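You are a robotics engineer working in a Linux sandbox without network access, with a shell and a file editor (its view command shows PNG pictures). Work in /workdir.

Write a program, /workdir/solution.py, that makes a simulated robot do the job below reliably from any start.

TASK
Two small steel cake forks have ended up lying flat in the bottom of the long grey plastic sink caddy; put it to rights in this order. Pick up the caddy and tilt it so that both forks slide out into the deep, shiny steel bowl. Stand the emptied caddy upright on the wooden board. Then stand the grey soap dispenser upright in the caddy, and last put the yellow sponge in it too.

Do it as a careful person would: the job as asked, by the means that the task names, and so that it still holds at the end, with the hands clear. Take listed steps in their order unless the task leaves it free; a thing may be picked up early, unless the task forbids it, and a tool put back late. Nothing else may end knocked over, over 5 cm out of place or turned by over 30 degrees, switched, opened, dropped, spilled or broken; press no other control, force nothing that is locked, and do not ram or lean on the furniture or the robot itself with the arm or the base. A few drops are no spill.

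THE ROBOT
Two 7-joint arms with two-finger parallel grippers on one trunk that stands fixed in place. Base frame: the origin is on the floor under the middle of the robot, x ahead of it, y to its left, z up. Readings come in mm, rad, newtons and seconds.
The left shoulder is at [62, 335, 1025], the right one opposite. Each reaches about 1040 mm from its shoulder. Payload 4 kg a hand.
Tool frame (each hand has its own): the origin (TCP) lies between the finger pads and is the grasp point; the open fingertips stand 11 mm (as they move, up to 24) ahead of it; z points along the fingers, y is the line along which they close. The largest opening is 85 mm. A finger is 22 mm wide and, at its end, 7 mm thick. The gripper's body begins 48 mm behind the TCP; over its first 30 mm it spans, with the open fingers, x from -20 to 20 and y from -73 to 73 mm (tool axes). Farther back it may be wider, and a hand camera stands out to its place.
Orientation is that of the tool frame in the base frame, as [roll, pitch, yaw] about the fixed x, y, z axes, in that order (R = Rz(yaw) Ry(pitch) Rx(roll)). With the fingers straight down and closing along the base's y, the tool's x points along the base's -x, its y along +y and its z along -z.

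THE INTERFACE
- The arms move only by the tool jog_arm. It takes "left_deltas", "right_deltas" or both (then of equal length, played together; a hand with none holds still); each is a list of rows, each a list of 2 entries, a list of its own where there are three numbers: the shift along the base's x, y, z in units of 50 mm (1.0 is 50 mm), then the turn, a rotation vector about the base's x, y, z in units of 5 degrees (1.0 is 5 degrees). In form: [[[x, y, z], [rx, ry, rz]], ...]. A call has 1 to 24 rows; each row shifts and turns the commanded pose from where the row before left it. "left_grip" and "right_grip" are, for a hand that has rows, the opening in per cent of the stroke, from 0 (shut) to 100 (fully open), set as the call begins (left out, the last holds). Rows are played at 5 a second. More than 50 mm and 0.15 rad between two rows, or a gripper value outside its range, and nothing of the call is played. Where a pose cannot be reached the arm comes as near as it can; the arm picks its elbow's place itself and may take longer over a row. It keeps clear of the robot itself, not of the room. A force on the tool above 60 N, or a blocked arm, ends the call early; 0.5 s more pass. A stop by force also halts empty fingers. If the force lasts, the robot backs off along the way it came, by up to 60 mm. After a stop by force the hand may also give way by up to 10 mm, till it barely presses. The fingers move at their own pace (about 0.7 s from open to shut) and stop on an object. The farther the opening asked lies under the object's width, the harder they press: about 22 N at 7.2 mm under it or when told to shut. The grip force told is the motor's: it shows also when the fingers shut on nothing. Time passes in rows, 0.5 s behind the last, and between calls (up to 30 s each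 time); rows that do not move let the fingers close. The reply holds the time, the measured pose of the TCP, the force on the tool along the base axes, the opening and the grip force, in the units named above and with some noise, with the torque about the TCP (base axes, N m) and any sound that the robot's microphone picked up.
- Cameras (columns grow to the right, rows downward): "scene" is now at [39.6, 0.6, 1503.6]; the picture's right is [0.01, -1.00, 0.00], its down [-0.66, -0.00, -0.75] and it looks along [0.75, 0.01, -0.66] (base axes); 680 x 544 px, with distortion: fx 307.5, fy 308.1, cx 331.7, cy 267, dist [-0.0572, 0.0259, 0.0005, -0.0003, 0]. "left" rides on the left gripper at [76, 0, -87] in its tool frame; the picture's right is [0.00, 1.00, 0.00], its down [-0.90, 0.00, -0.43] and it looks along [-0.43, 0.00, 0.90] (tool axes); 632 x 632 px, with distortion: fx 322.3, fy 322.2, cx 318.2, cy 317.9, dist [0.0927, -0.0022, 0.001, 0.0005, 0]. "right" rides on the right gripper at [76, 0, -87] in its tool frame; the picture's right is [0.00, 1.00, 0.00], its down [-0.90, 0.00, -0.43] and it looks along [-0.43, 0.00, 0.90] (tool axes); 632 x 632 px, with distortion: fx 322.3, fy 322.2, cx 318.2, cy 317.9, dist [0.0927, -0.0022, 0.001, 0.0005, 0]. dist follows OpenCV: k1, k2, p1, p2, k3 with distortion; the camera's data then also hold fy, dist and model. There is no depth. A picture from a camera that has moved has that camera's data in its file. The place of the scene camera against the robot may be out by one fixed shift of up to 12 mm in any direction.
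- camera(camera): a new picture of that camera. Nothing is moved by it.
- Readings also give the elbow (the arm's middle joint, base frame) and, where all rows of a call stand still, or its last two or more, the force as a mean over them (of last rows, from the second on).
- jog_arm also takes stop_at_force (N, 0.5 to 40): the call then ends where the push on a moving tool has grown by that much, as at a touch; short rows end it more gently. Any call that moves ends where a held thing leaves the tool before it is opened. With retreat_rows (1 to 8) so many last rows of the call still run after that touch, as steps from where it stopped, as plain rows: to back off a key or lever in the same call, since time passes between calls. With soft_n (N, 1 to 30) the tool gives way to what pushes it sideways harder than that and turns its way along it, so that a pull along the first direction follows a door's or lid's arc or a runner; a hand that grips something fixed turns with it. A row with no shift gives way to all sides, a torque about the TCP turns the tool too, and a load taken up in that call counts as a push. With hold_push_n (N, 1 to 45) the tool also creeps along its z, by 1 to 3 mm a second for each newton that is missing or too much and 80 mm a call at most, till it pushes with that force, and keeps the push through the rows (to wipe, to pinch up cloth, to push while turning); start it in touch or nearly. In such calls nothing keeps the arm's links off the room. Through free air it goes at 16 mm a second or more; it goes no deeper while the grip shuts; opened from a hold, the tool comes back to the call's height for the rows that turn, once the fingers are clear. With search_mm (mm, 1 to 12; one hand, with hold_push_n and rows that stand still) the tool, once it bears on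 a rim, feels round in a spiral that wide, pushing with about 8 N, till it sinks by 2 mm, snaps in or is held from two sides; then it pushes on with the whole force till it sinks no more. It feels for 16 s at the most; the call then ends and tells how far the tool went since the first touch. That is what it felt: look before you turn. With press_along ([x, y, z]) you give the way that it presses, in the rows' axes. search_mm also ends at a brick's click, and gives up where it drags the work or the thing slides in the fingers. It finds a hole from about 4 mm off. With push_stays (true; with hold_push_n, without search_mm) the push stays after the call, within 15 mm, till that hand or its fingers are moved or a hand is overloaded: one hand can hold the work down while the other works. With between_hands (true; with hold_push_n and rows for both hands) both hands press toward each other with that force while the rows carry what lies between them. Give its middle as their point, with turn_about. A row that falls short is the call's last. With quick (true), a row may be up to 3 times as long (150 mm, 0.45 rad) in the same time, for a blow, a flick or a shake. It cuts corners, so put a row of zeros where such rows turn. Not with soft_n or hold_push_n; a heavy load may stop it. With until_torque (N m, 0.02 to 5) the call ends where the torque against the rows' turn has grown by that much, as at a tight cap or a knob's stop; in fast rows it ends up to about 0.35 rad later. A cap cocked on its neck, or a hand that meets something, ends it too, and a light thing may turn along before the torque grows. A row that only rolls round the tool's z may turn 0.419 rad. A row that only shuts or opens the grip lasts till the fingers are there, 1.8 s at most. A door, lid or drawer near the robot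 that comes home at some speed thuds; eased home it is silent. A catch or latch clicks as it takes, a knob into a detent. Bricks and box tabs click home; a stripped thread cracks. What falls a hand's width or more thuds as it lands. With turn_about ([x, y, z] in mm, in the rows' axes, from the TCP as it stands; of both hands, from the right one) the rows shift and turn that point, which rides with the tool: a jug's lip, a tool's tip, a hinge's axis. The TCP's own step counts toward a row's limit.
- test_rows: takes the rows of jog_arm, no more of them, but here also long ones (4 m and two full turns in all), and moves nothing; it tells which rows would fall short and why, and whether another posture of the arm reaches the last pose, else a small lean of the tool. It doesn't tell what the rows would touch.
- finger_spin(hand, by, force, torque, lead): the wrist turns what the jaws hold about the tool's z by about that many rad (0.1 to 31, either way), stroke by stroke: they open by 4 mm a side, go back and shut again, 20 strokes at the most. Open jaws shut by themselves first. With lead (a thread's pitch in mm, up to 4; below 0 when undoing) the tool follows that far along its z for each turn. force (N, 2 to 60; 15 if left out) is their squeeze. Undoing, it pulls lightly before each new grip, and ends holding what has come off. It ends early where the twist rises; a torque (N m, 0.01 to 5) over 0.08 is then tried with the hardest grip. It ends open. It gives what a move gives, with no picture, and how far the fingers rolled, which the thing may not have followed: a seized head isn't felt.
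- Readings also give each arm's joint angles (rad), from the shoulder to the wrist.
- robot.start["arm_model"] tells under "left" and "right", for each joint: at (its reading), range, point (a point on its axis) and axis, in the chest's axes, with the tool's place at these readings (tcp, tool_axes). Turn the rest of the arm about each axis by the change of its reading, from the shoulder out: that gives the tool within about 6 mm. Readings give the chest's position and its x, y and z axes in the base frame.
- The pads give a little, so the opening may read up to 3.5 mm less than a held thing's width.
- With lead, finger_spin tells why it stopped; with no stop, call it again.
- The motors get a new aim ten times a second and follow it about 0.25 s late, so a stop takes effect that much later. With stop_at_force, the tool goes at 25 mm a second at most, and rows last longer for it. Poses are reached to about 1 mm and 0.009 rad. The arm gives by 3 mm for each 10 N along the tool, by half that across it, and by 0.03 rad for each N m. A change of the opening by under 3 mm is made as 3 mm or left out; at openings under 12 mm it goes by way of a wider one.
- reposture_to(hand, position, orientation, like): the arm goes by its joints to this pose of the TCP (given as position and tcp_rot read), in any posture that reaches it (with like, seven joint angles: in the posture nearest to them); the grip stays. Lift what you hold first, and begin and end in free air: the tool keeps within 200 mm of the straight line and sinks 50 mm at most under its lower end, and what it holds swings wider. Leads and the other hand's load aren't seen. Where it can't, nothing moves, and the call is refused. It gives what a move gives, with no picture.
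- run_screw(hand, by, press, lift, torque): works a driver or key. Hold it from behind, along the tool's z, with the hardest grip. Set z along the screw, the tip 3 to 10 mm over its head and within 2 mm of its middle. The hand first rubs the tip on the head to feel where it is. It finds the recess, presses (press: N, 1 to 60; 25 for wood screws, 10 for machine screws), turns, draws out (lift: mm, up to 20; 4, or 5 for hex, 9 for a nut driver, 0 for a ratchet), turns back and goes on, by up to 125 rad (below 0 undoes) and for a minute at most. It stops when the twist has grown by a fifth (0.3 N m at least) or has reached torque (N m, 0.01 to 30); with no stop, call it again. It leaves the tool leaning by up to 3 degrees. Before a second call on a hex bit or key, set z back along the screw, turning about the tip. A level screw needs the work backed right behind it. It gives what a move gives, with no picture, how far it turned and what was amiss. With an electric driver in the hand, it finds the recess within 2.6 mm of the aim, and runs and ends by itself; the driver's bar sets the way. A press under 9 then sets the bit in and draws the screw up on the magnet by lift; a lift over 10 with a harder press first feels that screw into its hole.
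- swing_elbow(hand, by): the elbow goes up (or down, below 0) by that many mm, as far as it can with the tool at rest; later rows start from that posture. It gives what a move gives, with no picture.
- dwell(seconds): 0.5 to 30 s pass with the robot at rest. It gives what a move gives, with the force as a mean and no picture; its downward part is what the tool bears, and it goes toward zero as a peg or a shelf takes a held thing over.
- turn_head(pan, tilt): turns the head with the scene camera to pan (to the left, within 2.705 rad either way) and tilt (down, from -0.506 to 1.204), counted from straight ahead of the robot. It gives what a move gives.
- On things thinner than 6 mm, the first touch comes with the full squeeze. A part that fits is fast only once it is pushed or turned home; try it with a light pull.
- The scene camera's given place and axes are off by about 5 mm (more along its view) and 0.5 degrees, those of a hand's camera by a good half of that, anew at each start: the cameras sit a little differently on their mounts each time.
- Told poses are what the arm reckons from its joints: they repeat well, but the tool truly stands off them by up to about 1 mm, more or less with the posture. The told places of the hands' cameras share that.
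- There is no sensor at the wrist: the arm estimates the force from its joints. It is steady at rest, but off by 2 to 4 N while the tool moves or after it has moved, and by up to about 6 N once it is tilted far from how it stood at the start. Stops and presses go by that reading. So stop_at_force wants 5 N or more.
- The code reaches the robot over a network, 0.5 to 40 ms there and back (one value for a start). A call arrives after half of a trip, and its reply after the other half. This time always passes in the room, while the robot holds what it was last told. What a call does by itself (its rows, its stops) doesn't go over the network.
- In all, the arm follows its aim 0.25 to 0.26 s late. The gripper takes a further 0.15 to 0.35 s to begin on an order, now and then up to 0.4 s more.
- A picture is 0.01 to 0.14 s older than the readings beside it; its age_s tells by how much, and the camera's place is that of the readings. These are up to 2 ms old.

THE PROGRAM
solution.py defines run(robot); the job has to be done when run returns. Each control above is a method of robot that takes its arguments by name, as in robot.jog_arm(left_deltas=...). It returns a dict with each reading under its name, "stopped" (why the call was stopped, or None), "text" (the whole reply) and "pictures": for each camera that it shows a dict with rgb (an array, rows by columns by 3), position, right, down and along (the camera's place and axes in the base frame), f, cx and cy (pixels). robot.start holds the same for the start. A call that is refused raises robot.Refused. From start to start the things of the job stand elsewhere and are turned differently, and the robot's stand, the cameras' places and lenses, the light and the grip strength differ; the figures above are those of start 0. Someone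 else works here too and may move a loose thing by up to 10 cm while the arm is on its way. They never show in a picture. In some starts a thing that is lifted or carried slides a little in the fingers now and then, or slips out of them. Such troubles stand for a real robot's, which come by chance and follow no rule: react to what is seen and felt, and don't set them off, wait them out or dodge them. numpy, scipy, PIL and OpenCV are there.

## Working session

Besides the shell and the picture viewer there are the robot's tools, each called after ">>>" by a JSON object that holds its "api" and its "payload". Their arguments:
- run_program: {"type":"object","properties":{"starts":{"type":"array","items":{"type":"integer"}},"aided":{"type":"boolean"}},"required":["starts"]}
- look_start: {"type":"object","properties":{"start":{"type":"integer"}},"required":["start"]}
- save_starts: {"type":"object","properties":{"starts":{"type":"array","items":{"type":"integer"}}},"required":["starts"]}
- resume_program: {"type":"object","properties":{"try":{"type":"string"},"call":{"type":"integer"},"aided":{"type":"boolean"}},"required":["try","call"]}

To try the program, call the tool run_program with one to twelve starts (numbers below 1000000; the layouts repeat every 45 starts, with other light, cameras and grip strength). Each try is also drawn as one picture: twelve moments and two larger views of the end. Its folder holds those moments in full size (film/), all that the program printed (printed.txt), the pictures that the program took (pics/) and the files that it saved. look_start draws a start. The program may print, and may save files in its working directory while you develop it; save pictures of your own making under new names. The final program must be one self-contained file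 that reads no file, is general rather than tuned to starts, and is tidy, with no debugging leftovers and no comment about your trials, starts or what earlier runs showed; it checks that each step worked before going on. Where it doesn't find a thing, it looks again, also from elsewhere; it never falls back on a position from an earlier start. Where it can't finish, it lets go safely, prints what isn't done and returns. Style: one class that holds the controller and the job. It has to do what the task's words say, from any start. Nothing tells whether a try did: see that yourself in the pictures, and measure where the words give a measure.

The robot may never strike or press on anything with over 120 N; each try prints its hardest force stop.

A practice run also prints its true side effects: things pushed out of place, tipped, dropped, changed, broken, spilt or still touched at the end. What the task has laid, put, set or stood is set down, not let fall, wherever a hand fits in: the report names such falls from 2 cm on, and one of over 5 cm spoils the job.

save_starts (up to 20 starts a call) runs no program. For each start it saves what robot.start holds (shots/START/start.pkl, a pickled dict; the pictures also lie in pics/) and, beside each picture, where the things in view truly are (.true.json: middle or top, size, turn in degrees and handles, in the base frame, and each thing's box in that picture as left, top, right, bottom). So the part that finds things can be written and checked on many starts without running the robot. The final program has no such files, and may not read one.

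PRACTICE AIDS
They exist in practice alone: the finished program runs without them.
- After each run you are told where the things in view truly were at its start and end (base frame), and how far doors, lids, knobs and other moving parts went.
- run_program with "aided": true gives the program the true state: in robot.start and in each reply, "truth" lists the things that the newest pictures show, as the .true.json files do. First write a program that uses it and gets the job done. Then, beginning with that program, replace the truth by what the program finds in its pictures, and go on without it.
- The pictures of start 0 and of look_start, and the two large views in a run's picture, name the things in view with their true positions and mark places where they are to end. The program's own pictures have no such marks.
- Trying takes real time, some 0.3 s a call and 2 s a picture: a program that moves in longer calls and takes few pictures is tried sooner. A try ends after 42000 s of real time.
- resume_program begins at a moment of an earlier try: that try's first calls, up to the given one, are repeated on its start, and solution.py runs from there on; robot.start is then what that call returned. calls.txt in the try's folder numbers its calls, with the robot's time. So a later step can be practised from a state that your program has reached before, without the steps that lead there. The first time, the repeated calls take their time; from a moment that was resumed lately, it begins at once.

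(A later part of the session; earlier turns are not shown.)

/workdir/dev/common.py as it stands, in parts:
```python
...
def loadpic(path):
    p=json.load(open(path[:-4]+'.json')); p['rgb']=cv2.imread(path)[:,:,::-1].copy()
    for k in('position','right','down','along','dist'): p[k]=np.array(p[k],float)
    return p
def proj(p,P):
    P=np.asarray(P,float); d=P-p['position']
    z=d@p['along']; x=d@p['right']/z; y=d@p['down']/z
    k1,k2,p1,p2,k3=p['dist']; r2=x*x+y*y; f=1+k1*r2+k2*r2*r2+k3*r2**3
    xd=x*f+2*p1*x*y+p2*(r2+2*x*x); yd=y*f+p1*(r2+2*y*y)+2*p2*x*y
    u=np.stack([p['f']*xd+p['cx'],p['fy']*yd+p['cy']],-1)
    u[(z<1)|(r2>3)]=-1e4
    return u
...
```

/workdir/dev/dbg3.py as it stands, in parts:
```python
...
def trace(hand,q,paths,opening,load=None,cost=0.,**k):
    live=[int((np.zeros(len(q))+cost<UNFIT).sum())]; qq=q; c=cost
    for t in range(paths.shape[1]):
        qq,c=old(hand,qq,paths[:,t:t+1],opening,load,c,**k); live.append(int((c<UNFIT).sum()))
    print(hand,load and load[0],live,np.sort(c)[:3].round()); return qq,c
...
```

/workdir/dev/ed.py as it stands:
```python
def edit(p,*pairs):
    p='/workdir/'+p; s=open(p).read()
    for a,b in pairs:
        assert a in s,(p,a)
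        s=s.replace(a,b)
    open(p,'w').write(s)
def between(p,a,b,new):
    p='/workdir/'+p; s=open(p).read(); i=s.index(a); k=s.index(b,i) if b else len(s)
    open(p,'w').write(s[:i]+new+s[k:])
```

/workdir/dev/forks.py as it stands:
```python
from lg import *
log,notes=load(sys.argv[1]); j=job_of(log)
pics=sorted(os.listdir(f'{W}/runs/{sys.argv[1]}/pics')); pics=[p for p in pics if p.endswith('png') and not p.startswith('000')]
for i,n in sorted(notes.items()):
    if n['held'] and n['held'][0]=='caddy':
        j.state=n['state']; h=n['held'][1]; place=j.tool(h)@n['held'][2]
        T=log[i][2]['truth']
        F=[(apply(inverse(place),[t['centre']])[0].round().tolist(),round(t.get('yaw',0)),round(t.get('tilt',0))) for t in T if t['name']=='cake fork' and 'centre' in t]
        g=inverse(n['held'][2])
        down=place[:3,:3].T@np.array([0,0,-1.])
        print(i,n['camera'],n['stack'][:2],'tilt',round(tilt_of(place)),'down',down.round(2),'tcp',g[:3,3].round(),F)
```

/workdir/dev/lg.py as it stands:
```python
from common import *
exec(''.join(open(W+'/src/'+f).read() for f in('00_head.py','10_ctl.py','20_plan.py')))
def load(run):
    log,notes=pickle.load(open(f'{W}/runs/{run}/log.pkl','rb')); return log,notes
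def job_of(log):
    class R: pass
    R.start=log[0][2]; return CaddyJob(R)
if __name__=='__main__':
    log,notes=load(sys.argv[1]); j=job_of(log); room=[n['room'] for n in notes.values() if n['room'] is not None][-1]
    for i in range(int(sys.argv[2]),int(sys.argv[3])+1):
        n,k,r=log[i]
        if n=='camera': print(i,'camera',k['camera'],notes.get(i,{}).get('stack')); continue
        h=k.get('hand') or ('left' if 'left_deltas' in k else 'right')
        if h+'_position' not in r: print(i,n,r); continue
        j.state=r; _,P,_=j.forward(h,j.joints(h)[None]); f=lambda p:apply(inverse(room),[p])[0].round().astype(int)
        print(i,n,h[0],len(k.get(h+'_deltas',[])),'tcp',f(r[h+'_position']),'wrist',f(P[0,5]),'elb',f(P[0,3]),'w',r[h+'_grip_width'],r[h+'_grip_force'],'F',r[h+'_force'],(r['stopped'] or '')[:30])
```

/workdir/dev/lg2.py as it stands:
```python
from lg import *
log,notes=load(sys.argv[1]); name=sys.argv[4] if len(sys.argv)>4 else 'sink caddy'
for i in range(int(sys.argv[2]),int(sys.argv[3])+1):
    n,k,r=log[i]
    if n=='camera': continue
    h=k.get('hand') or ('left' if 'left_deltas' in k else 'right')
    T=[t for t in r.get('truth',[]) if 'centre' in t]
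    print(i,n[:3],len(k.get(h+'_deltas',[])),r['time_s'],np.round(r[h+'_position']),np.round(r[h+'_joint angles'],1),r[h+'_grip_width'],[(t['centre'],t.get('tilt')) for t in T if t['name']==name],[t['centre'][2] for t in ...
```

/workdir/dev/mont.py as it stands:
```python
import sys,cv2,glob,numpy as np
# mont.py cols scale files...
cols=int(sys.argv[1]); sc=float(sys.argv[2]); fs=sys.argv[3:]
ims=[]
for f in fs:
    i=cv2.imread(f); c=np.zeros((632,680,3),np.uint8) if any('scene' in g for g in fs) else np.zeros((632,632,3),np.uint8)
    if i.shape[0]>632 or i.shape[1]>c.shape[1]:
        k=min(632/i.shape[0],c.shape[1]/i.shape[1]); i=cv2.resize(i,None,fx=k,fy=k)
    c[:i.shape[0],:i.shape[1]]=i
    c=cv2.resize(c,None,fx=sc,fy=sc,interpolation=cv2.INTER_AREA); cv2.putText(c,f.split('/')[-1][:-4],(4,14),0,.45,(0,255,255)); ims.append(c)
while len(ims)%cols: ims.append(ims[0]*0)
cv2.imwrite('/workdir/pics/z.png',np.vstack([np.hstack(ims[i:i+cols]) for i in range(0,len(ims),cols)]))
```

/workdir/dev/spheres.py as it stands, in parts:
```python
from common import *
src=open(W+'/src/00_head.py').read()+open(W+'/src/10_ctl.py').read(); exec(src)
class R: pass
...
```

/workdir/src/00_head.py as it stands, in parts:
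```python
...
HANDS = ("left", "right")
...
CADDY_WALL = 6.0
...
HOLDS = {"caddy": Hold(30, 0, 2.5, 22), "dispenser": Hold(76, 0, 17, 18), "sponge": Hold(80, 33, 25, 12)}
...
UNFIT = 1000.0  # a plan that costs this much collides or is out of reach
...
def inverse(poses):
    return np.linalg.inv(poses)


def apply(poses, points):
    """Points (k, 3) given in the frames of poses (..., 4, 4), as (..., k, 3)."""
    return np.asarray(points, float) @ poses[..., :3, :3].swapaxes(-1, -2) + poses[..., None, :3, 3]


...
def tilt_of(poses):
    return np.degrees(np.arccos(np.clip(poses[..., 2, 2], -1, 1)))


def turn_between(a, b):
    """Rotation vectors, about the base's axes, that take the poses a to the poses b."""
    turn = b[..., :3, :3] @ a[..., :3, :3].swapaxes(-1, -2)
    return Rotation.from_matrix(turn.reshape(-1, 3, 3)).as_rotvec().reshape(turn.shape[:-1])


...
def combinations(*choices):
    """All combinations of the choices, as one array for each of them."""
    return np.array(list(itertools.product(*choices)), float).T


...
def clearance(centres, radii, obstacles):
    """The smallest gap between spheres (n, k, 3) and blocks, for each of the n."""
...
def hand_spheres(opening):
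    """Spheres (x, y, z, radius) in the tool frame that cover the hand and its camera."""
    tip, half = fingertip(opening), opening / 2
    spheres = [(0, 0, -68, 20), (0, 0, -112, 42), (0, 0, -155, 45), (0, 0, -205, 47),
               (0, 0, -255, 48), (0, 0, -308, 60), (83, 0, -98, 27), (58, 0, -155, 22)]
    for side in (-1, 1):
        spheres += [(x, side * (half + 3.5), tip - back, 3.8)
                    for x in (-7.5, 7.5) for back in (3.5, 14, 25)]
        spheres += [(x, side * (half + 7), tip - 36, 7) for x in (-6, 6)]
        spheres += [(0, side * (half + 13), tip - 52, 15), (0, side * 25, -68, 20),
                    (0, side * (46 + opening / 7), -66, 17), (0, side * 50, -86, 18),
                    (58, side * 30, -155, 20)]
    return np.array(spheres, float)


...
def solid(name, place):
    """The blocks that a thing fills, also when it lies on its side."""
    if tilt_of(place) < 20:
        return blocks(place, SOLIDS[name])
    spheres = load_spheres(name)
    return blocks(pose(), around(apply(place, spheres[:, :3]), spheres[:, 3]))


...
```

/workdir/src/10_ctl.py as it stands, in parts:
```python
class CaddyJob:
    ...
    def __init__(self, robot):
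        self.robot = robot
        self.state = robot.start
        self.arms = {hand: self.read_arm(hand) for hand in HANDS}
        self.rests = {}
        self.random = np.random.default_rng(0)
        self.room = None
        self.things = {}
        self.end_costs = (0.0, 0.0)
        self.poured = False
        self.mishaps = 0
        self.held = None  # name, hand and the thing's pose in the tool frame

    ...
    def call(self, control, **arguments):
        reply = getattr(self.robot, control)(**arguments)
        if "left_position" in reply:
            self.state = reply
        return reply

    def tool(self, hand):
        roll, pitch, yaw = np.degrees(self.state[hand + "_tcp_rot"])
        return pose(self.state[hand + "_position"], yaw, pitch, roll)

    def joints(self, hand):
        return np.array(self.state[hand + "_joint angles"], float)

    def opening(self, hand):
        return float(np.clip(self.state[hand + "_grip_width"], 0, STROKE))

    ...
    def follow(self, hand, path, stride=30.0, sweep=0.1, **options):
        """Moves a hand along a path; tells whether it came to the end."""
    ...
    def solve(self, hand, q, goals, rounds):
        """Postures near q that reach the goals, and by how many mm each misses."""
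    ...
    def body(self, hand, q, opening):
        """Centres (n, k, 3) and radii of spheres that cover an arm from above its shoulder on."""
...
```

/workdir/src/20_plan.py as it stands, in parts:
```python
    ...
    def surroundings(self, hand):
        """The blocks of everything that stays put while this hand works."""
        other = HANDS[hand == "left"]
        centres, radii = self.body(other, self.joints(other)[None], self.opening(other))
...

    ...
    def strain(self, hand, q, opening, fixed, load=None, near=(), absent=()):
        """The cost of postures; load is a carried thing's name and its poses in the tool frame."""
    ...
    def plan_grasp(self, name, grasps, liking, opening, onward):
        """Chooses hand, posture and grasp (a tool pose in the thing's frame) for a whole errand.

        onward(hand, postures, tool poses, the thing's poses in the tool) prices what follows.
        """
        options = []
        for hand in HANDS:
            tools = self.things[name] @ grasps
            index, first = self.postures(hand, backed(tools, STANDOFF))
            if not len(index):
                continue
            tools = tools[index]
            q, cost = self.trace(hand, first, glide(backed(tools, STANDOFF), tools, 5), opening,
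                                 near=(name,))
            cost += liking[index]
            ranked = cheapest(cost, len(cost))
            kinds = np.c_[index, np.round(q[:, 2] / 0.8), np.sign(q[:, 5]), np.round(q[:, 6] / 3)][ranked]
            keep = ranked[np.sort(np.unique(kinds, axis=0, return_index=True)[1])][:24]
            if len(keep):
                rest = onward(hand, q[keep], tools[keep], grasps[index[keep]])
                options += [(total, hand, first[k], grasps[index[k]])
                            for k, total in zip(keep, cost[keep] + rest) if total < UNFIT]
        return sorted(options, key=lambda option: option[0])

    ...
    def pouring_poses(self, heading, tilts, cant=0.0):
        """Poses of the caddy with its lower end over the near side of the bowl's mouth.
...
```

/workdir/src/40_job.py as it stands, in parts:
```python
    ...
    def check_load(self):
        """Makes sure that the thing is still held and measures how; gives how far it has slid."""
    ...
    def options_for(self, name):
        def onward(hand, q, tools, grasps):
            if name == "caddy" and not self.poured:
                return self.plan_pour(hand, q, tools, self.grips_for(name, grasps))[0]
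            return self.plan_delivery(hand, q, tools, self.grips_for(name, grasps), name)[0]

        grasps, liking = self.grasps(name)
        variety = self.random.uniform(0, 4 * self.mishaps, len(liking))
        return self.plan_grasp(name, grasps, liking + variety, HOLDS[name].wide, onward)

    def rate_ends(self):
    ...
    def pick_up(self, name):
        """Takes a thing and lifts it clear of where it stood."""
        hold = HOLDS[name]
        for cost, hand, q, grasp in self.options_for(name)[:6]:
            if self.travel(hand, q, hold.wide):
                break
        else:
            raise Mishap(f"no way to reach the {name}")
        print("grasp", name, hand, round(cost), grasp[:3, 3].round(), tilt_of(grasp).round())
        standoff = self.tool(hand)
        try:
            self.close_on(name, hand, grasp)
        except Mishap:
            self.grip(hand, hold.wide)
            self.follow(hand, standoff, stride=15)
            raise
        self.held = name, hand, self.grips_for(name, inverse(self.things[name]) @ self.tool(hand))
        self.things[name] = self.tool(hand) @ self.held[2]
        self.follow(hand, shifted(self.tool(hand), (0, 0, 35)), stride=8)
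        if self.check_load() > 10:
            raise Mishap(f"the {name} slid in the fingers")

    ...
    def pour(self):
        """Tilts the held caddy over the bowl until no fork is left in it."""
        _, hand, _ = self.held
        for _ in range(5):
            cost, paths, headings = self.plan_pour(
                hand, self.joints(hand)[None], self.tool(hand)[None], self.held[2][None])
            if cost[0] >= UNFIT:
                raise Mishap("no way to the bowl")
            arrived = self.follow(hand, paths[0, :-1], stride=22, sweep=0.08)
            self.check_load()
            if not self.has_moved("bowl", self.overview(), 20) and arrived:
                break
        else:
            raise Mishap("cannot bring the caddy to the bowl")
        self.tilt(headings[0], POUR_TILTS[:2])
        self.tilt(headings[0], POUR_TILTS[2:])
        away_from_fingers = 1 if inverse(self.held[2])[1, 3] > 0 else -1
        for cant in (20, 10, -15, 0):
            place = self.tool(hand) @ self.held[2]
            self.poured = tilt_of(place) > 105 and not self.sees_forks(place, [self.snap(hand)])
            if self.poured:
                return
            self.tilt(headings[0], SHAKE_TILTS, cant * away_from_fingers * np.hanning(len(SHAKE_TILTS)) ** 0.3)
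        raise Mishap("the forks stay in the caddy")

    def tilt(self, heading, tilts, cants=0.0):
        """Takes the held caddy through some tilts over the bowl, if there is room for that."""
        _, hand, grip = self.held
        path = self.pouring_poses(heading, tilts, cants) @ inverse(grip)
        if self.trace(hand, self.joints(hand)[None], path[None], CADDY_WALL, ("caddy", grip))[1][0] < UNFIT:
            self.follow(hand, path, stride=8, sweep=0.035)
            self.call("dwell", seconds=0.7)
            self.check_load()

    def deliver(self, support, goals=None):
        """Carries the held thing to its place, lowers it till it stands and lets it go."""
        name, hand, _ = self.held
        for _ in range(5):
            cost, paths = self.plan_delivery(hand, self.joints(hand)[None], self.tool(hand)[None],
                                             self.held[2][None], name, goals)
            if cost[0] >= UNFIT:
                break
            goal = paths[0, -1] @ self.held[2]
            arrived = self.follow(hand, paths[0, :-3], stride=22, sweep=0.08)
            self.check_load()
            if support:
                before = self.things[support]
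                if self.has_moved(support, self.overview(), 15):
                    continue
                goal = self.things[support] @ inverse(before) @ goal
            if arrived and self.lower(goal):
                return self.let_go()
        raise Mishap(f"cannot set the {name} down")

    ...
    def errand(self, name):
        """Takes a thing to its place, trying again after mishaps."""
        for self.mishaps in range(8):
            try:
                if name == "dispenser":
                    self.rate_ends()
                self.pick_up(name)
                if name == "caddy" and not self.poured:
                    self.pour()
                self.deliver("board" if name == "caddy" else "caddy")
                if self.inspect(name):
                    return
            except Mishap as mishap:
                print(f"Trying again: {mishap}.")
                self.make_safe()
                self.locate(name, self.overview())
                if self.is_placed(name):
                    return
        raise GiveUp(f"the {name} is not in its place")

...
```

View /workdir/runs/010_start10/film.png

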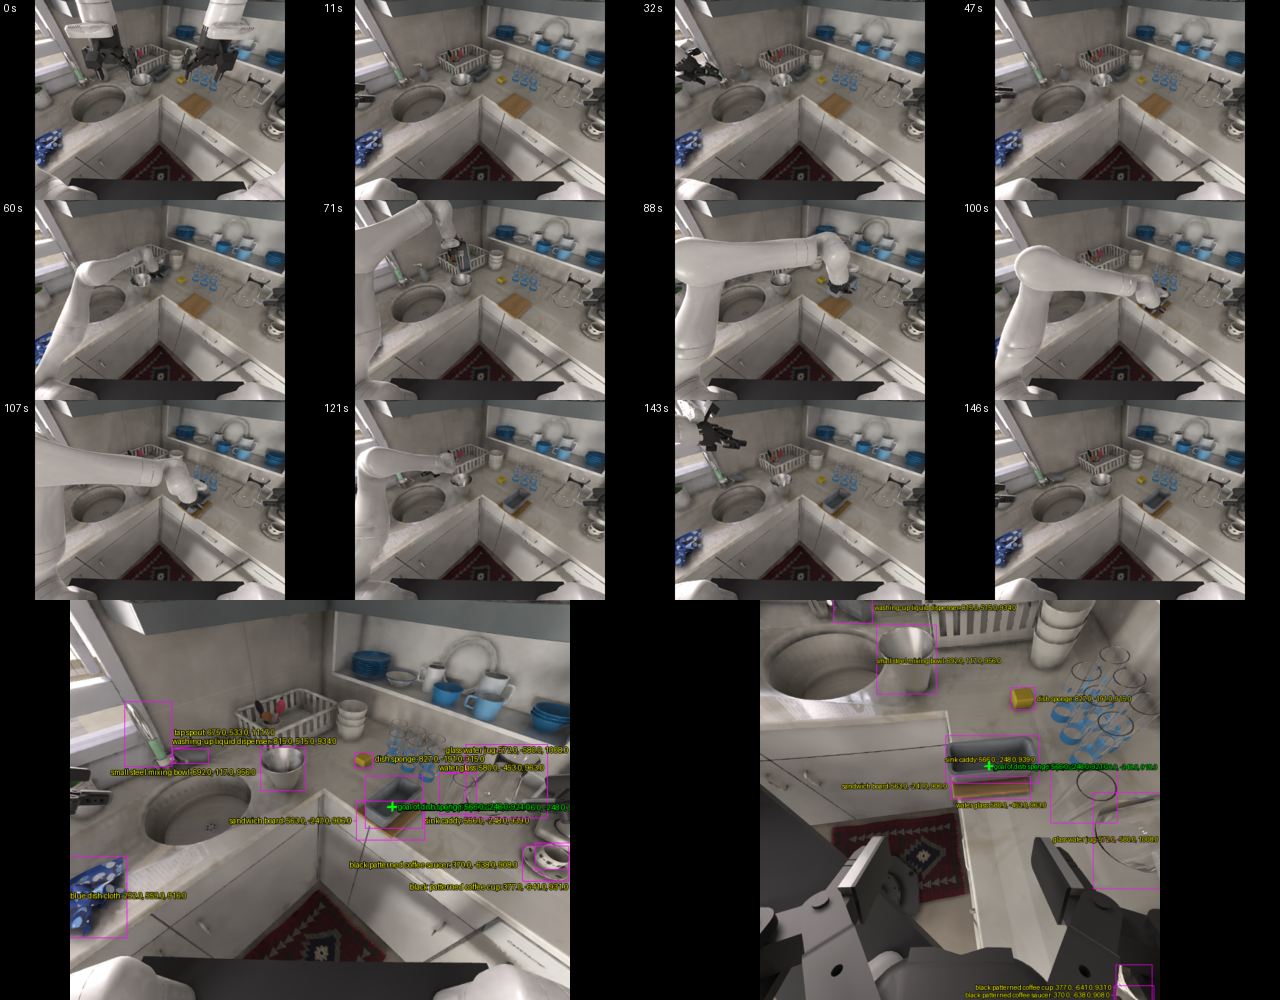

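```bash
cd /workdir/dev && python3 - <<'E'
from lg import *
log,notes=load('010_start18'); j=job_of(log)
for i,(n,k,r) in enumerate(log):
    T={t['name']:t for t in r.get('truth',[]) if 'centre' in t}
    if r.get('stopped'): print(i,r['stopped'][:200],r['text'][:0],[round(x) for x in r['left_position']],T.get('small steel mixing bowl',{}).get('centre'),T.get('sink caddy',{}).get('centre'))
n=notes[29]; j.state=log[30][2]; j.things=n['things']; j.room=n['room']
C,R=j.body('left',j.joints('left')[None],30)
g=np.array([clearance(C[:,k:k+1],R[k:k+1],solid('bowl',j.things['bowl']))[0] for k in range(len(R))]); print(g.round(), g.argmin())
print(j.tool('left').round(2))
print(apply(inverse(j.tool('left')),apply(j.things['bowl'],[(73*np.cos(a),73*np.sin(a),111) for a in np.arange(0,6.28,.4)])).round())
E
ls ../runs/010_start18/film | head -30
```

```text
30 stopped in row 8 (left hand): the force on the tool changed by as much as was asked; the commanded pose now lies on the row's line, as far along as the tool got  [833, 43, 965] [686.0, 121.0, 960.0] [859.0, -35.0, 927.0]
47 stopped in row 7 (left hand): the force on the tool changed by as much as was asked; the commanded pose now lies on the row's line, as far along as the tool got  [832, 43, 966] [685.0, 122.0, 960.0] [859.0, -35.0, 927.0]
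65 stopped in row 7 (left hand): the force on the tool changed by as much as was asked; the commanded pose now lies on the row's line, as far along as the tool got  [832, 43, 966] [686.0, 123.0, 960.0] [859.0, -35.0, 927.0]
82 stopped in row 9 (left hand): the force on the tool changed by as much as was asked; the commanded pose now lies on the row's line, as far along as the tool got  [835, 43, 964] [688.0, 122.0, 961.0] [859.0, -35.0, 927.0]
100 stopped in row 9 (left hand): the force on the tool changed by as much as was asked; the commanded pose now lies on the row's line, as far along as the tool got  [833, 43, 965] [687.0, 123.0, 961.0] [859.0, -35.0, 927.0]
118 stopped in row 7 (left hand): the force on the tool changed by as much as was asked; the commanded pose now lies on the row's line, as far along as the tool got  [830, 45, 967] [685.0, 124.0, 959.0] [859.0, -35.0, 927.0]
135 stopped in row 9 (left hand): the force on the tool changed by as much as was asked; the commanded pose now lies on the row's line, as far along as the tool got  [834, 42, 965] [688.0, 123.0, 961.0] [859.0, -35.0, 927.0]
152 stopped in row 8 (left hand): the force on the tool changed by as much as was asked; the commanded pose now lies on the row's line, as far along as the tool got  [833, 42, 965] [687.0, 123.0, 961.0] [859.0, -35.0, 927.0]
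[200. 200. 200. 200. 200. 200. 200. 200. 200.  45.  21.  41. 200. 200.
 200. 114. 200. 200. 101.  96. 200. 200. 200.  89.  98.  80.  54.  70.
  64. 200.  99.  93.  87. 111. 105.  99.  78.  88.  66.  40.  44.  37.
 200.] 10
[[ 6.200e-01 -6.600e-01  4.200e-01  8.334e+02]
 [-5.500e-01 -7.500e-01 -3.600e-01  4.320e+01]
 [ 5.500e-01 -0.000e+00 -8.300e-01  9.648e+02]
 [ 0.000e+00  0.000e+00  0.000e+00  1.000e+00]]
[[-121.  112. -136.]
 [ -97.  109. -121.]
 [ -76.   94. -107.]
 [ -62.   71.  -97.]
 [ -56.   43.  -93.]
 [ -59.   15.  -95.]
 [ -72.  -10. -103.]
 [ -92.  -27. -116.]
 [-115.  -33. -132.]
 [-139.  -28. -147.]
 [-159.  -13. -161.]
 [-173.   11. -170.]
 [-178.   40. -173.]
 [-172.   68. -170.]
 [-159.   92. -161.]
 [-138.  108. -148.]]
00_0s.png
01_19s.png
02_39s.png
03_63s.png
04_79s.png
05_102s.png
06_121s.png
07_143s.png
08_163s.png
09_194s.png
10_221s.png
11_247s.png
```

```bash
cd /workdir/dev && python3 - <<'E'
from lg import *
log,notes=load('010_start18'); j=job_of(log)
for i in (28,30,31,32,47,82):
    print(i,[t for t in log[i][2]['truth'] if 'bowl' in t['name']][0], log[i][2]['left_force'], log[i][2]['left_wrist_torque'])
print(log[30][2]['text'][:900])
E
cat ../runs/010_start18/calls.txt | sed -n 28,36p | cut -c1-150; python3 mont.py 3 0.75 ../runs/010_start18/film/0{3,4,5,6,7,8}*.png
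```

```text
28 {'name': 'small steel mixing bowl', 'centre': [679.0, 126.0, 956.0], 'size': [145.0, 148.0, 111.0], 'yaw': -136.0, 'tilt': 0, 'foot_top_z': [900.0, 1011.0]} [-0.7, -0.2, 0.9] [-0.04, 0.15, -0.18]
30 {'name': 'small steel mixing bowl', 'centre': [686.0, 121.0, 960.0], 'size': [145.0, 148.0, 111.0], 'yaw': -137.0, 'tilt': 9, 'foot_top_z': [893.0, 1028.0]} [0.5, 0.8, 2.2] [-0.04, 0.23, -0.35]
31 {'name': 'small steel mixing bowl', 'centre': [686.0, 121.0, 960.0], 'size': [145.0, 148.0, 111.0], 'yaw': -137.0, 'tilt': 9, 'foot_top_z': [893.0, 1028.0]} [0.4, 1.0, 2.6] [-0.03, 0.27, -0.36]
32 {'name': 'small steel mixing bowl', 'centre': [679.0, 126.0, 956.0], 'size': [145.0, 148.0, 111.0], 'yaw': -138.0, 'tilt': 0, 'foot_top_z': [900.0, 1011.0]} [0.5, -0.5, -0.7] [0.12, 0.08, -0.05]
47 {'name': 'small steel mixing bowl', 'centre': [685.0, 122.0, 960.0], 'size': [145.0, 148.0, 111.0], 'yaw': -138.0, 'tilt': 8, 'foot_top_z': [893.0, 1027.0]} [1.0, -0.3, 1.5] [0.09, 0.38, -0.11]
82 {'name': 'small steel mixing bowl', 'centre': [688.0, 122.0, 961.0], 'size': [145.0, 148.0, 111.0], 'yaw': -140.0, 'tilt': 9, 'foot_top_z': [891.0, 1031.0]} [0.7, 0.9, 3.4] [0.1, 0.24, -0.22]
time_s: 57.4
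left_position: [833.4, 43.2, 964.8]
left_tcp_rot: [-3.136, -0.585, -0.724]
left_force: [0.5, 0.8, 2.2]
left_wrist_torque: [-0.04, 0.23, -0.35]
left_grip_width: 29.6
left_grip_force: 0.0
left_joint angles: [0.18, 1.021, -0.297, 0.651, 0.014, 0.949, 0.45]
left_elbow: [413.0, 272.0, 1246.2]
right_position: [300.0, -360.0, 1240.0]
right_tcp_rot: [-3.14, -0.874, 0.647]
right_force: [1.4, 3.2, -1.7]
right_wrist_torque: [-0.32, -0.22, -0.51]
right_grip_width: 85.1
right_grip_force: 0.1
right_joint angles: [-0.333, -0.435, 0.51, 1.861, -0.661, 1.555, 1.435]
right_elbow: [-107.0, -279.1, 1408.1]
left joints allow a turn about the tool's z of: [2.793, -3.84]
chest position: [-0.1, -0.1, 1024.8]
chest axes: [[1.0, 0.0, 0.0001], [0.0, 1.0, 0.0], [-0.0001, 0.0, 1.0]]
head pan, tilt: [-0.03, 0.682]
stopped in row 8 (left hand): the force on the tool changed by as much as was asked; the co
28 55.2 s jog_arm
29 55.2 s camera
30 57.4 s jog_arm
31 58.7 s jog_arm
32 60.4 s jog_arm
33 62.5 s jog_arm
34 65.0 s reposture_to
35 67.3 s reposture_to
36 67.4 s camera
```

View /workdir/pics/z.png

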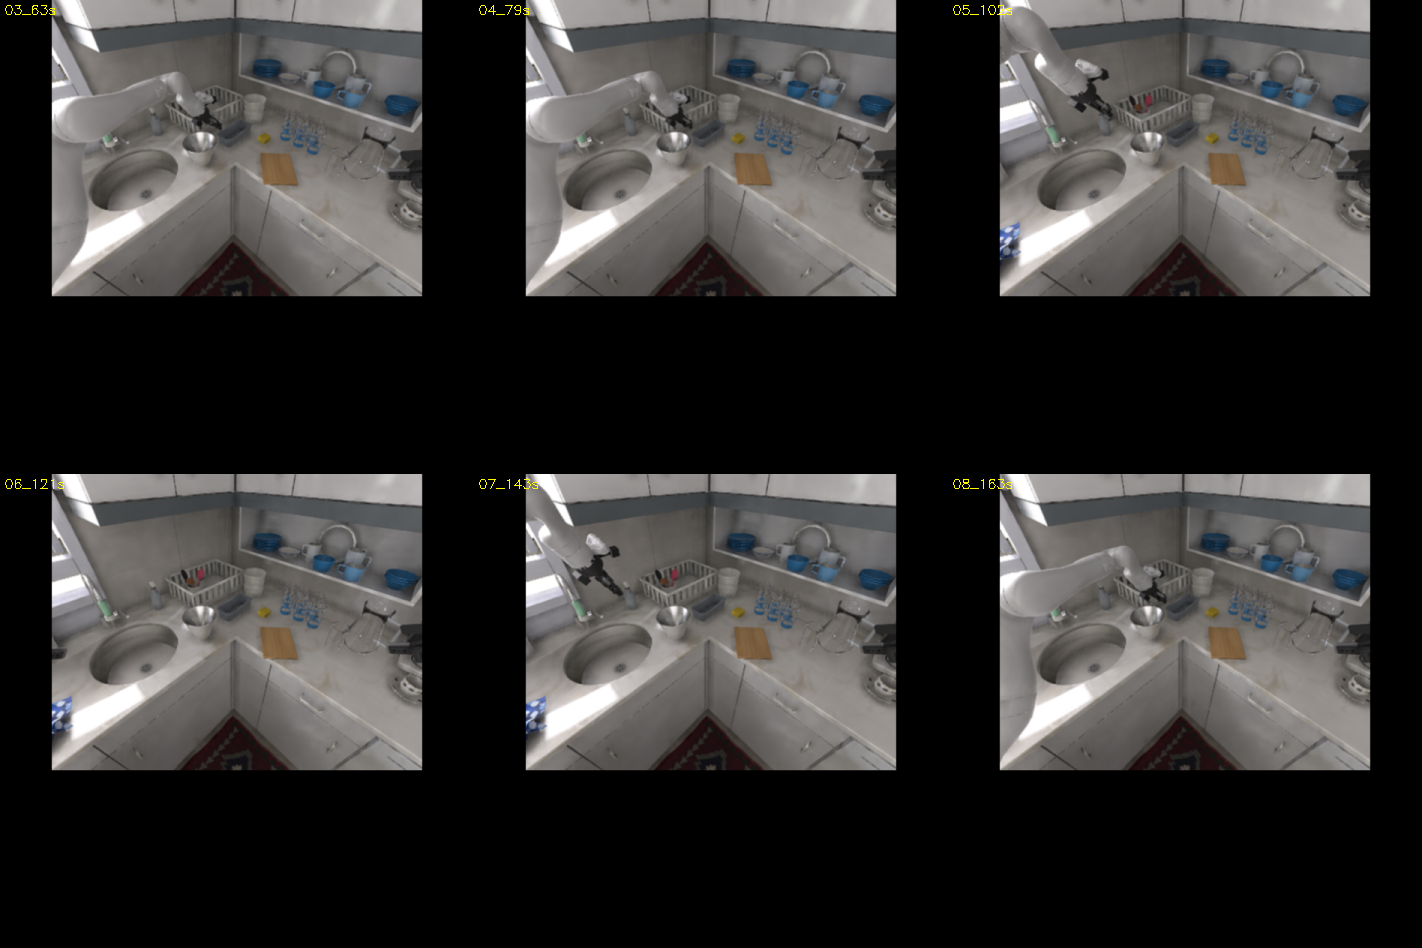

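```bash
cd /workdir/dev && cat > data.py <<'E'
from common import *
import glob
def frames(run):
    "yields (log index, note, reply, picture path)"
    log,notes=pickle.load(open(f'{W}/runs/{run}/log.pkl','rb'))
    fs=sorted(f for f in glob.glob(f'{W}/runs/{run}/pics/*.png') if not os.path.basename(f).startswith('000'))
    idx=[i for i,l in enumerate(log) if l[0]=='camera']
    assert len(fs)==len(idx),(run,len(fs),len(idx))
    for i,f in zip(idx,fs):
        assert log[i][1]['camera'] in f
        yield i,notes[i],log[i][2],f
RUNS=sorted(os.path.basename(r) for r in glob.glob(W+'/runs/0*') if os.path.basename(r)>='008' and os.path.exists(r+'/log.pkl'))
E
cat > hand.py <<'E'
from lg import *
from data import *
C=[]
for run in RUNS:
    log,notes=load(run); j=job_of(log)
    for i,n,r,f in frames(run):
        p=json.load(open(f[:-4]+'.json')); j.state=n['state']
        for h in HANDS:
            if h==n['camera']: continue
            T=j.tool(h); c=apply(T,[(0,0,-120)])[0]; d=c-np.array(p['position']); D=np.linalg.norm(d); d/=D
            if d@np.array(p['along'])>.75: C.append((D,d@T[:3,:3],run,f,T,j.opening(h),c))
ims=[]
for want in [(0,1,0),(0,-1,0),(1,0,0),(0.7,0.7,0),(0.7,-0.7,0),(-1,0,0)]:
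    D,d,run,f,T,w,c=min(C,key=lambda c:c[0]/400+6*np.linalg.norm(c[1]-want)); print(round(D),d.round(2),f)
    p=loadpic(f); u=proj(p,c[None])[0]; k=D/p['f']*2/1.5; 
    M=np.array([[k,0,250-k*u[0]],[0,k,250-k*u[1]]]); im=cv2.warpAffine(np.clip((p['rgb'][:,:,::-1]/255.)**.6*255,0,255).astype(np.uint8),M,(500,500),flags=cv2.INTER_CUBIC)
    S=hand_spheres(w); P=apply(T,S[:,:3])
    for q,s,x in zip(proj(p,P),S,P): cv2.circle(im,tuple((M@[*q,1]).astype(int).tolist()),int(k*p['f']*s[3]/((x-p['position'])@p['along'])),(0,0,255),1)
    ims.append(im)
cv2.imwrite(W+'/pics/z.png',np.vstack([np.hstack(ims[:3]),np.hstack(ims[3:])]))
E
python3 hand.py
```

```text
639 [-0.39  0.9   0.21] /workdir/runs/010_start13/pics/083_scene.png
359 [-0.37 -0.87  0.33] /workdir/runs/010_start7/pics/101_right.png
663 [0.94 0.24 0.25] /workdir/runs/009_start22/pics/136_scene.png
602 [0.75 0.45 0.49] /workdir/runs/009_start27/pics/043_scene.png
522 [ 0.64 -0.77  0.02] /workdir/runs/010_start34/pics/047_scene.png
212 [-0.95 -0.31 -0.06] /workdir/runs/008_start8/pics/107_right.png
```

View /workdir/pics/z.png

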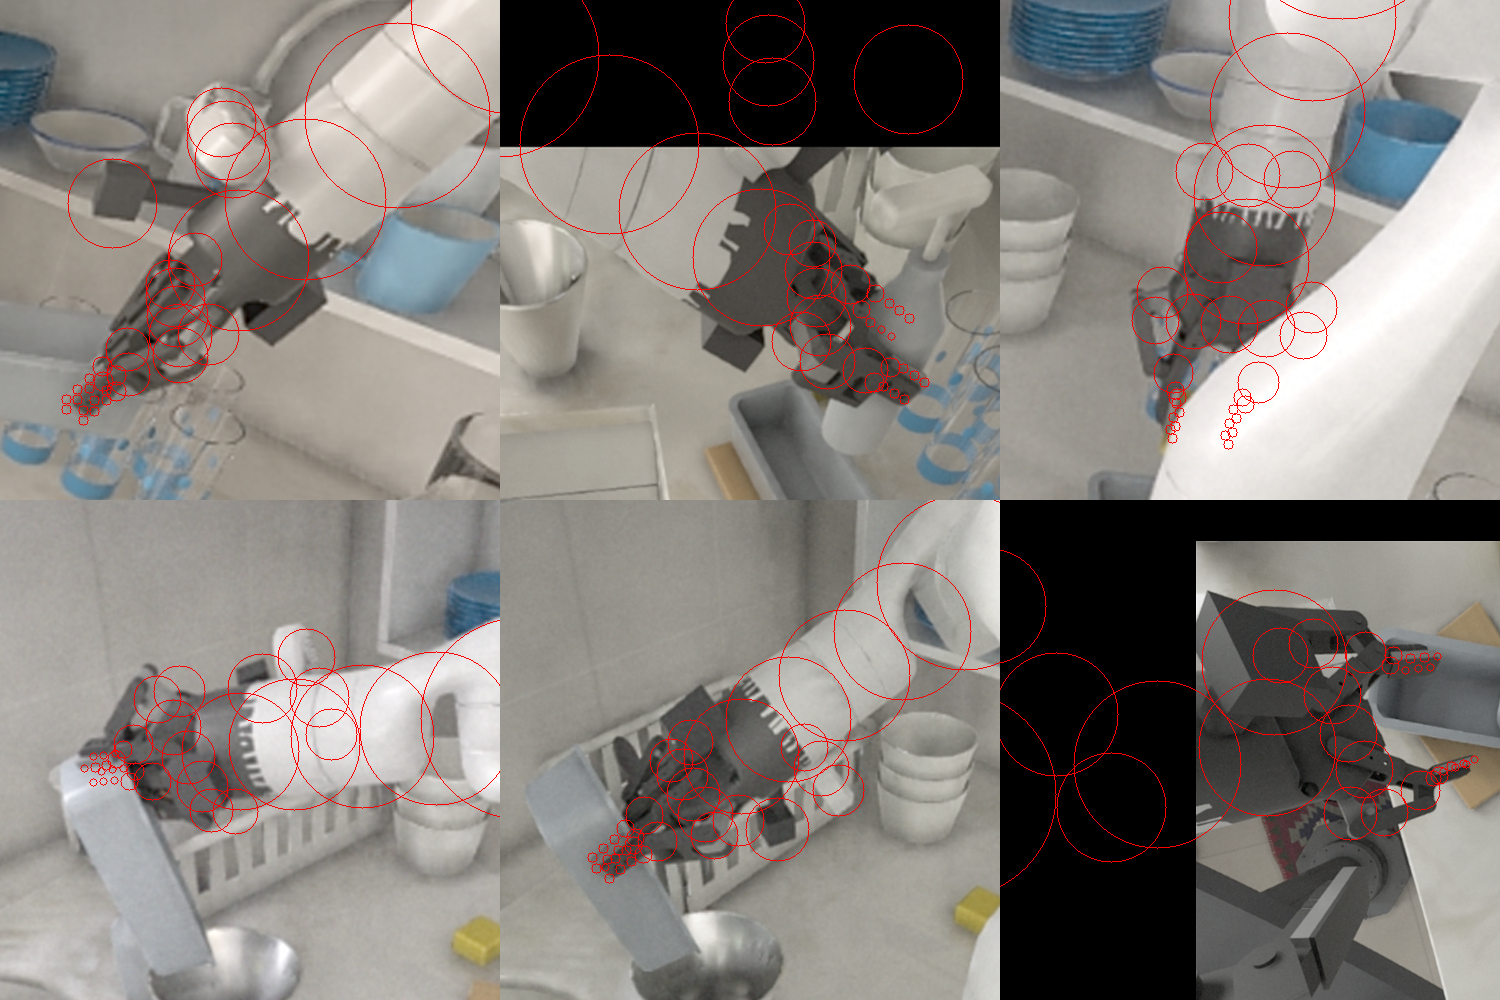

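```bash
cd /workdir/dev && python3 - <<'E'
s=open('hand.py').read()
s=s.replace("for want in [(0,1,0),(0,-1,0),(1,0,0),(0.7,0.7,0),(0.7,-0.7,0),(-1,0,0)]:","for want in [(0,1,0),(0,-1,0),(1,0,0),(0.7,-0.7,0),(0,-.7,.7),(.3,.5,-.7)]:").replace("*2/1.5","*3")
s=s.replace("    for q,s,x in zip(","""    B=apply(T,combinations((-62,-36),(-20,20),(-130,-92)).T); U=proj(p,B); U=(np.c_[U,np.ones(8)]@M.T).astype(int)
    for a in range(8):
        for b in (1,2,4):
            if a&b==0: cv2.line(im,tuple(U[a].tolist()),tuple(U[a|b].tolist()),(0,255,0),1)
    if 0:
      for q,s,x in zip(""")
open('hand2.py','w').write(s)
E
python3 hand2.py
```

```text
639 [-0.39  0.9   0.21] /workdir/runs/010_start13/pics/083_scene.png
359 [-0.37 -0.87  0.33] /workdir/runs/010_start7/pics/101_right.png
663 [0.94 0.24 0.25] /workdir/runs/009_start22/pics/136_scene.png
522 [ 0.64 -0.77  0.02] /workdir/runs/010_start34/pics/047_scene.png
421 [-0.1  -0.81  0.58] /workdir/runs/010_start7/pics/146_right.png
666 [-0.43 -0.14 -0.89] /workdir/runs/009_start27/pics/052_right.png
```

View /workdir/pics/z.png

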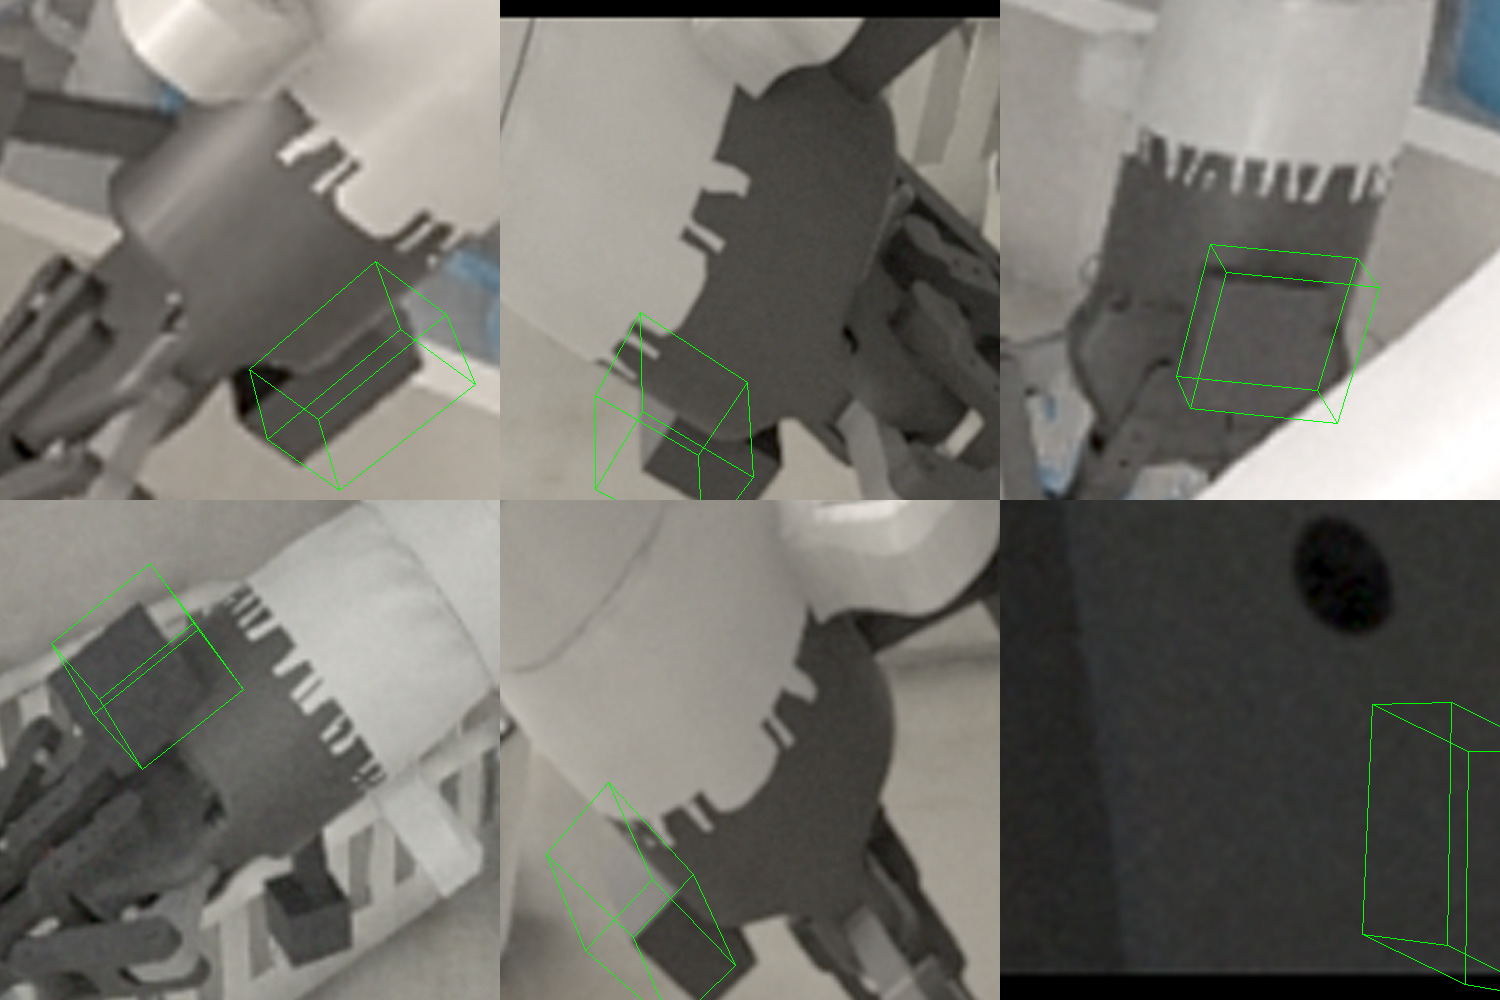

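```bash
cd /workdir/dev && python3 - <<'E'
from ed import *
edit('src/00_head.py',
("(83, 0, -98, 27), (58, 0, -155, 22)]","(83, 0, -98, 28), (52, 0, -116, 13),\n               (58, 0, -155, 22)]"),
("(58, side * 30, -155, 20)]","(58, side * 30, -155, 20), (-48, side * 8, -93, 15), (-48, side * 8, -111, 15)]"))
edit('src/10_ctl.py',("        self.mishaps = 0\n","        self.tried = []  # poses of the tool at earlier grasps\n"))
edit('src/40_job.py',
('''        variety = self.random.uniform(0, 4 * self.mishaps, len(liking))
        return self.plan_grasp(name, grasps, liking + variety, HOLDS[name].wide, onward)
''','''        tools = self.things[name] @ grasps
        for tried in self.tried:
            liking = liking + 12 * ((np.linalg.norm((tools - tried)[:, :3, 3], axis=1) < 20)
                                    & (np.linalg.norm(turn_between(tried, tools), axis=1) < 0.3))
        return self.plan_grasp(name, grasps, liking, HOLDS[name].wide, onward)
'''),
('for self.mishaps in range(8):','for _ in range(8):'),
('''        standoff = self.tool(hand)
''','''        self.tried.append(self.things[name] @ grasp)
        standoff = self.tool(hand)
'''))
E
python3 forks.py 010_start5 | head -9 | cut -c1-190; cat > dbg6.py <<'E'
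from lg import *
log,notes=load(sys.argv[1]); j=job_of(log); n=notes[int(sys.argv[2])]
j.state=n['state']; j.room=n['room']; j.things=n['things']; j.held=n['held']; name,hand,grip=n['held']
P=j.tool(hand)@grip; heading=np.degrees(np.arctan2(P[1,2],P[0,2])); print(heading)
q=j.joints(hand)[None]; print(q)
for p in j.pouring_poses(heading,(88,98,108,118))@inverse(grip):
    q,m=j.solve(hand,q,p[None],3); C,R=j.body(hand,q,6)
    print('  ',q.round(2),m.round(1),j.strain(hand,q,6,j.surroundings(hand),('caddy',grip)).round(),clearance(C,R,j.surroundings(hand)))
E
```

```text
34 right ['measure_load', 'check_load'] tilt 1 down [ 0.02 -0.   -1.  ] tcp [-97.  -0.  51.] [([-2.0, -14.0, 6.0], -58, 4), ([-2.0, 14.0, 6.0], -58, 4)]
36 right ['measure_load', 'check_load'] tilt 73 down [ 0.95  0.05 -0.3 ] tcp [-97.  -0.  51.] [([23.0, -4.0, -0.0], -16, 76), ([22.0, 20.0, -3.0], -7, 76)]
37 scene ['overview', 'pour'] tilt 73 down [ 0.95  0.05 -0.3 ] tcp [-97.  -0.  51.] [([22.0, -4.0, -0.0], -16, 76), ([22.0, 21.0, -3.0], -7, 76)]
38 left ['overview', 'pour'] tilt 73 down [ 0.95  0.05 -0.3 ] tcp [-97.  -0.  51.] [([22.0, -4.0, -0.0], -16, 76), ([22.0, 20.0, -3.0], -7, 76)]
39 right ['overview', 'pour'] tilt 73 down [ 0.95  0.05 -0.3 ] tcp [-97.  -0.  51.] [([22.0, -4.0, -0.0], -16, 76), ([22.0, 20.0, -3.0], -7, 76)]
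42 right ['measure_load', 'check_load'] tilt 88 down [ 1.    0.   -0.03] tcp [-97.  -0.  51.] [([164.0, -21.0, 63.0], -161, 120), ([165.0, -9.0, 134.0], -45, 62)]
45 right ['measure_load', 'check_load'] tilt 0 down [ 0.01 -0.   -1.  ] tcp [-97.  -0.  51.] [([143.0, 136.0, -150.0], -161, 120), ([135.0, 207.0, -148.0], -45, 62)]
76 right ['measure_load', 'check_load'] tilt 2 down [ 0.03 -0.   -1.  ] tcp [-97.  -0.  52.] [([143.0, 138.0, 38.0], -161, 120), ([133.0, 210.0, 39.0], -45, 62)]
78 right ['measure_load', 'check_load'] tilt 72 down [ 0.95  0.05 -0.3 ] tcp [-97.  -0.  52.] [([182.0, -21.0, 55.0], -161, 120), ([194.0, 28.0, 106.0], -45, 62)]
```

```bash
cd /workdir/dev && python3 dbg6.py 010_start5 42; python3 lg2.py 010_start5 40 44 | cut -c1-200
```

```text
179.6404842171868
[[-0.229  1.011 -1.445  1.511  2.646  0.445 -0.138]]
   [[-0.23  1.01 -1.44  1.51  2.64  0.44 -0.14]] [0.] [4.] [160.0253488]
   [[-0.25  1.14 -1.55  1.68  2.94  0.64 -0.14]] [0.] [15.] [93.26662262]
   [[-0.25  1.27 -1.6   1.8   3.05  0.79 -0.06]] [58.] [1063.] [54.8950147]
   [[-0.23  1.45 -1.64  1.93  3.05  0.91  0.12]] [161.9] [2109.] [36.26844995]
40 jog 9 75.8 [ 725.   93. 1224.] [-0.2  1.  -1.4  1.5  2.6  0.4 -0.1] 5.9 [([751.0, 93.0, 1127.0], 91)] [1064.0, 1073.0]  
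41 dwe 0 77.0 [ 724.   93. 1224.] [-0.2  1.  -1.4  1.5  2.6  0.4 -0.1] 5.9 [([751.0, 93.0, 1127.0], 91)] [963.0, 965.0]  
43 jog 24 83.5 [ 837.  -74. 1228.] [ 0.   0.8 -1.2  0.9  1.5  1.  -0.5] 5.9 [([821.0, 6.0, 1171.0], 28)] [963.0, 965.0]  
44 jog 6 86.0 [ 848. -120. 1165.] [ 0.1  0.9 -1.2  0.6  1.4  1.2 -0.6] 5.9 [([845.0, -25.0, 1134.0], 6)] [963.0, 965.0]  
```

```bash
cd /workdir/dev && python3 - <<'E'
from ed import *
between('src/40_job.py','    def tilt(self','    def deliver(','''    def tilt(self, heading, tilts, cants=0.0):
        """Takes the held caddy through some tilts over the bowl, as far as there is room for that."""
        _, hand, grip = self.held
        for goal in self.pouring_poses(heading, tilts, cants) @ inverse(grip):
            _, cost = self.trace(hand, self.joints(hand)[None], goal[None, None], CADDY_WALL, ("caddy", grip))
            if cost[0] >= UNFIT or not self.follow(hand, goal, stride=8, sweep=0.035):
                break
        self.call("dwell", seconds=0.7)
        self.check_load()

''')
edit('src/40_job.py',('tilt_of(place) > 105 and','tilt_of(place) > 85 and'))
E
cat > jumps.py <<'E'
from data import *
for run in (sys.argv[1:] or RUNS):
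    log,notes=pickle.load(open(f'{W}/runs/{run}/log.pkl','rb')); last={}
    for i,(n,k,r) in enumerate(log):
        seen=set()
        for t in r.get('truth',[]):
            if 'centre' not in t or 'fork' in t['name'] or 'spoon' in t['name'] or t['name'] in seen: continue
            seen.add(t['name']); c=np.array(t['centre'])
            near=min(np.linalg.norm(c-r[h+'_position']) for h in('left','right'))
            if t['name'] in last:
                c0,i0,n0=last[t['name']]
                if np.linalg.norm(c-c0)>8 and (near>135 and n0>135): print(run,i0,i,n,t['name'],c0,c,round(near),r['time_s'])
            last[t['name']]=c,i,near
E
python3 jumps.py
```

```text
Traceback (most recent call last):
  File "/workdir/dev/jumps.py", line 9, in <module>
    near=min(np.linalg.norm(c-r[h+'_position']) for h in('left','right'))
  File "/workdir/dev/jumps.py", line 9, in <genexpr>
    near=min(np.linalg.norm(c-r[h+'_position']) for h in('left','right'))
                              ~^^^^^^^^^^^^^^^
KeyError: 'left_position'
```

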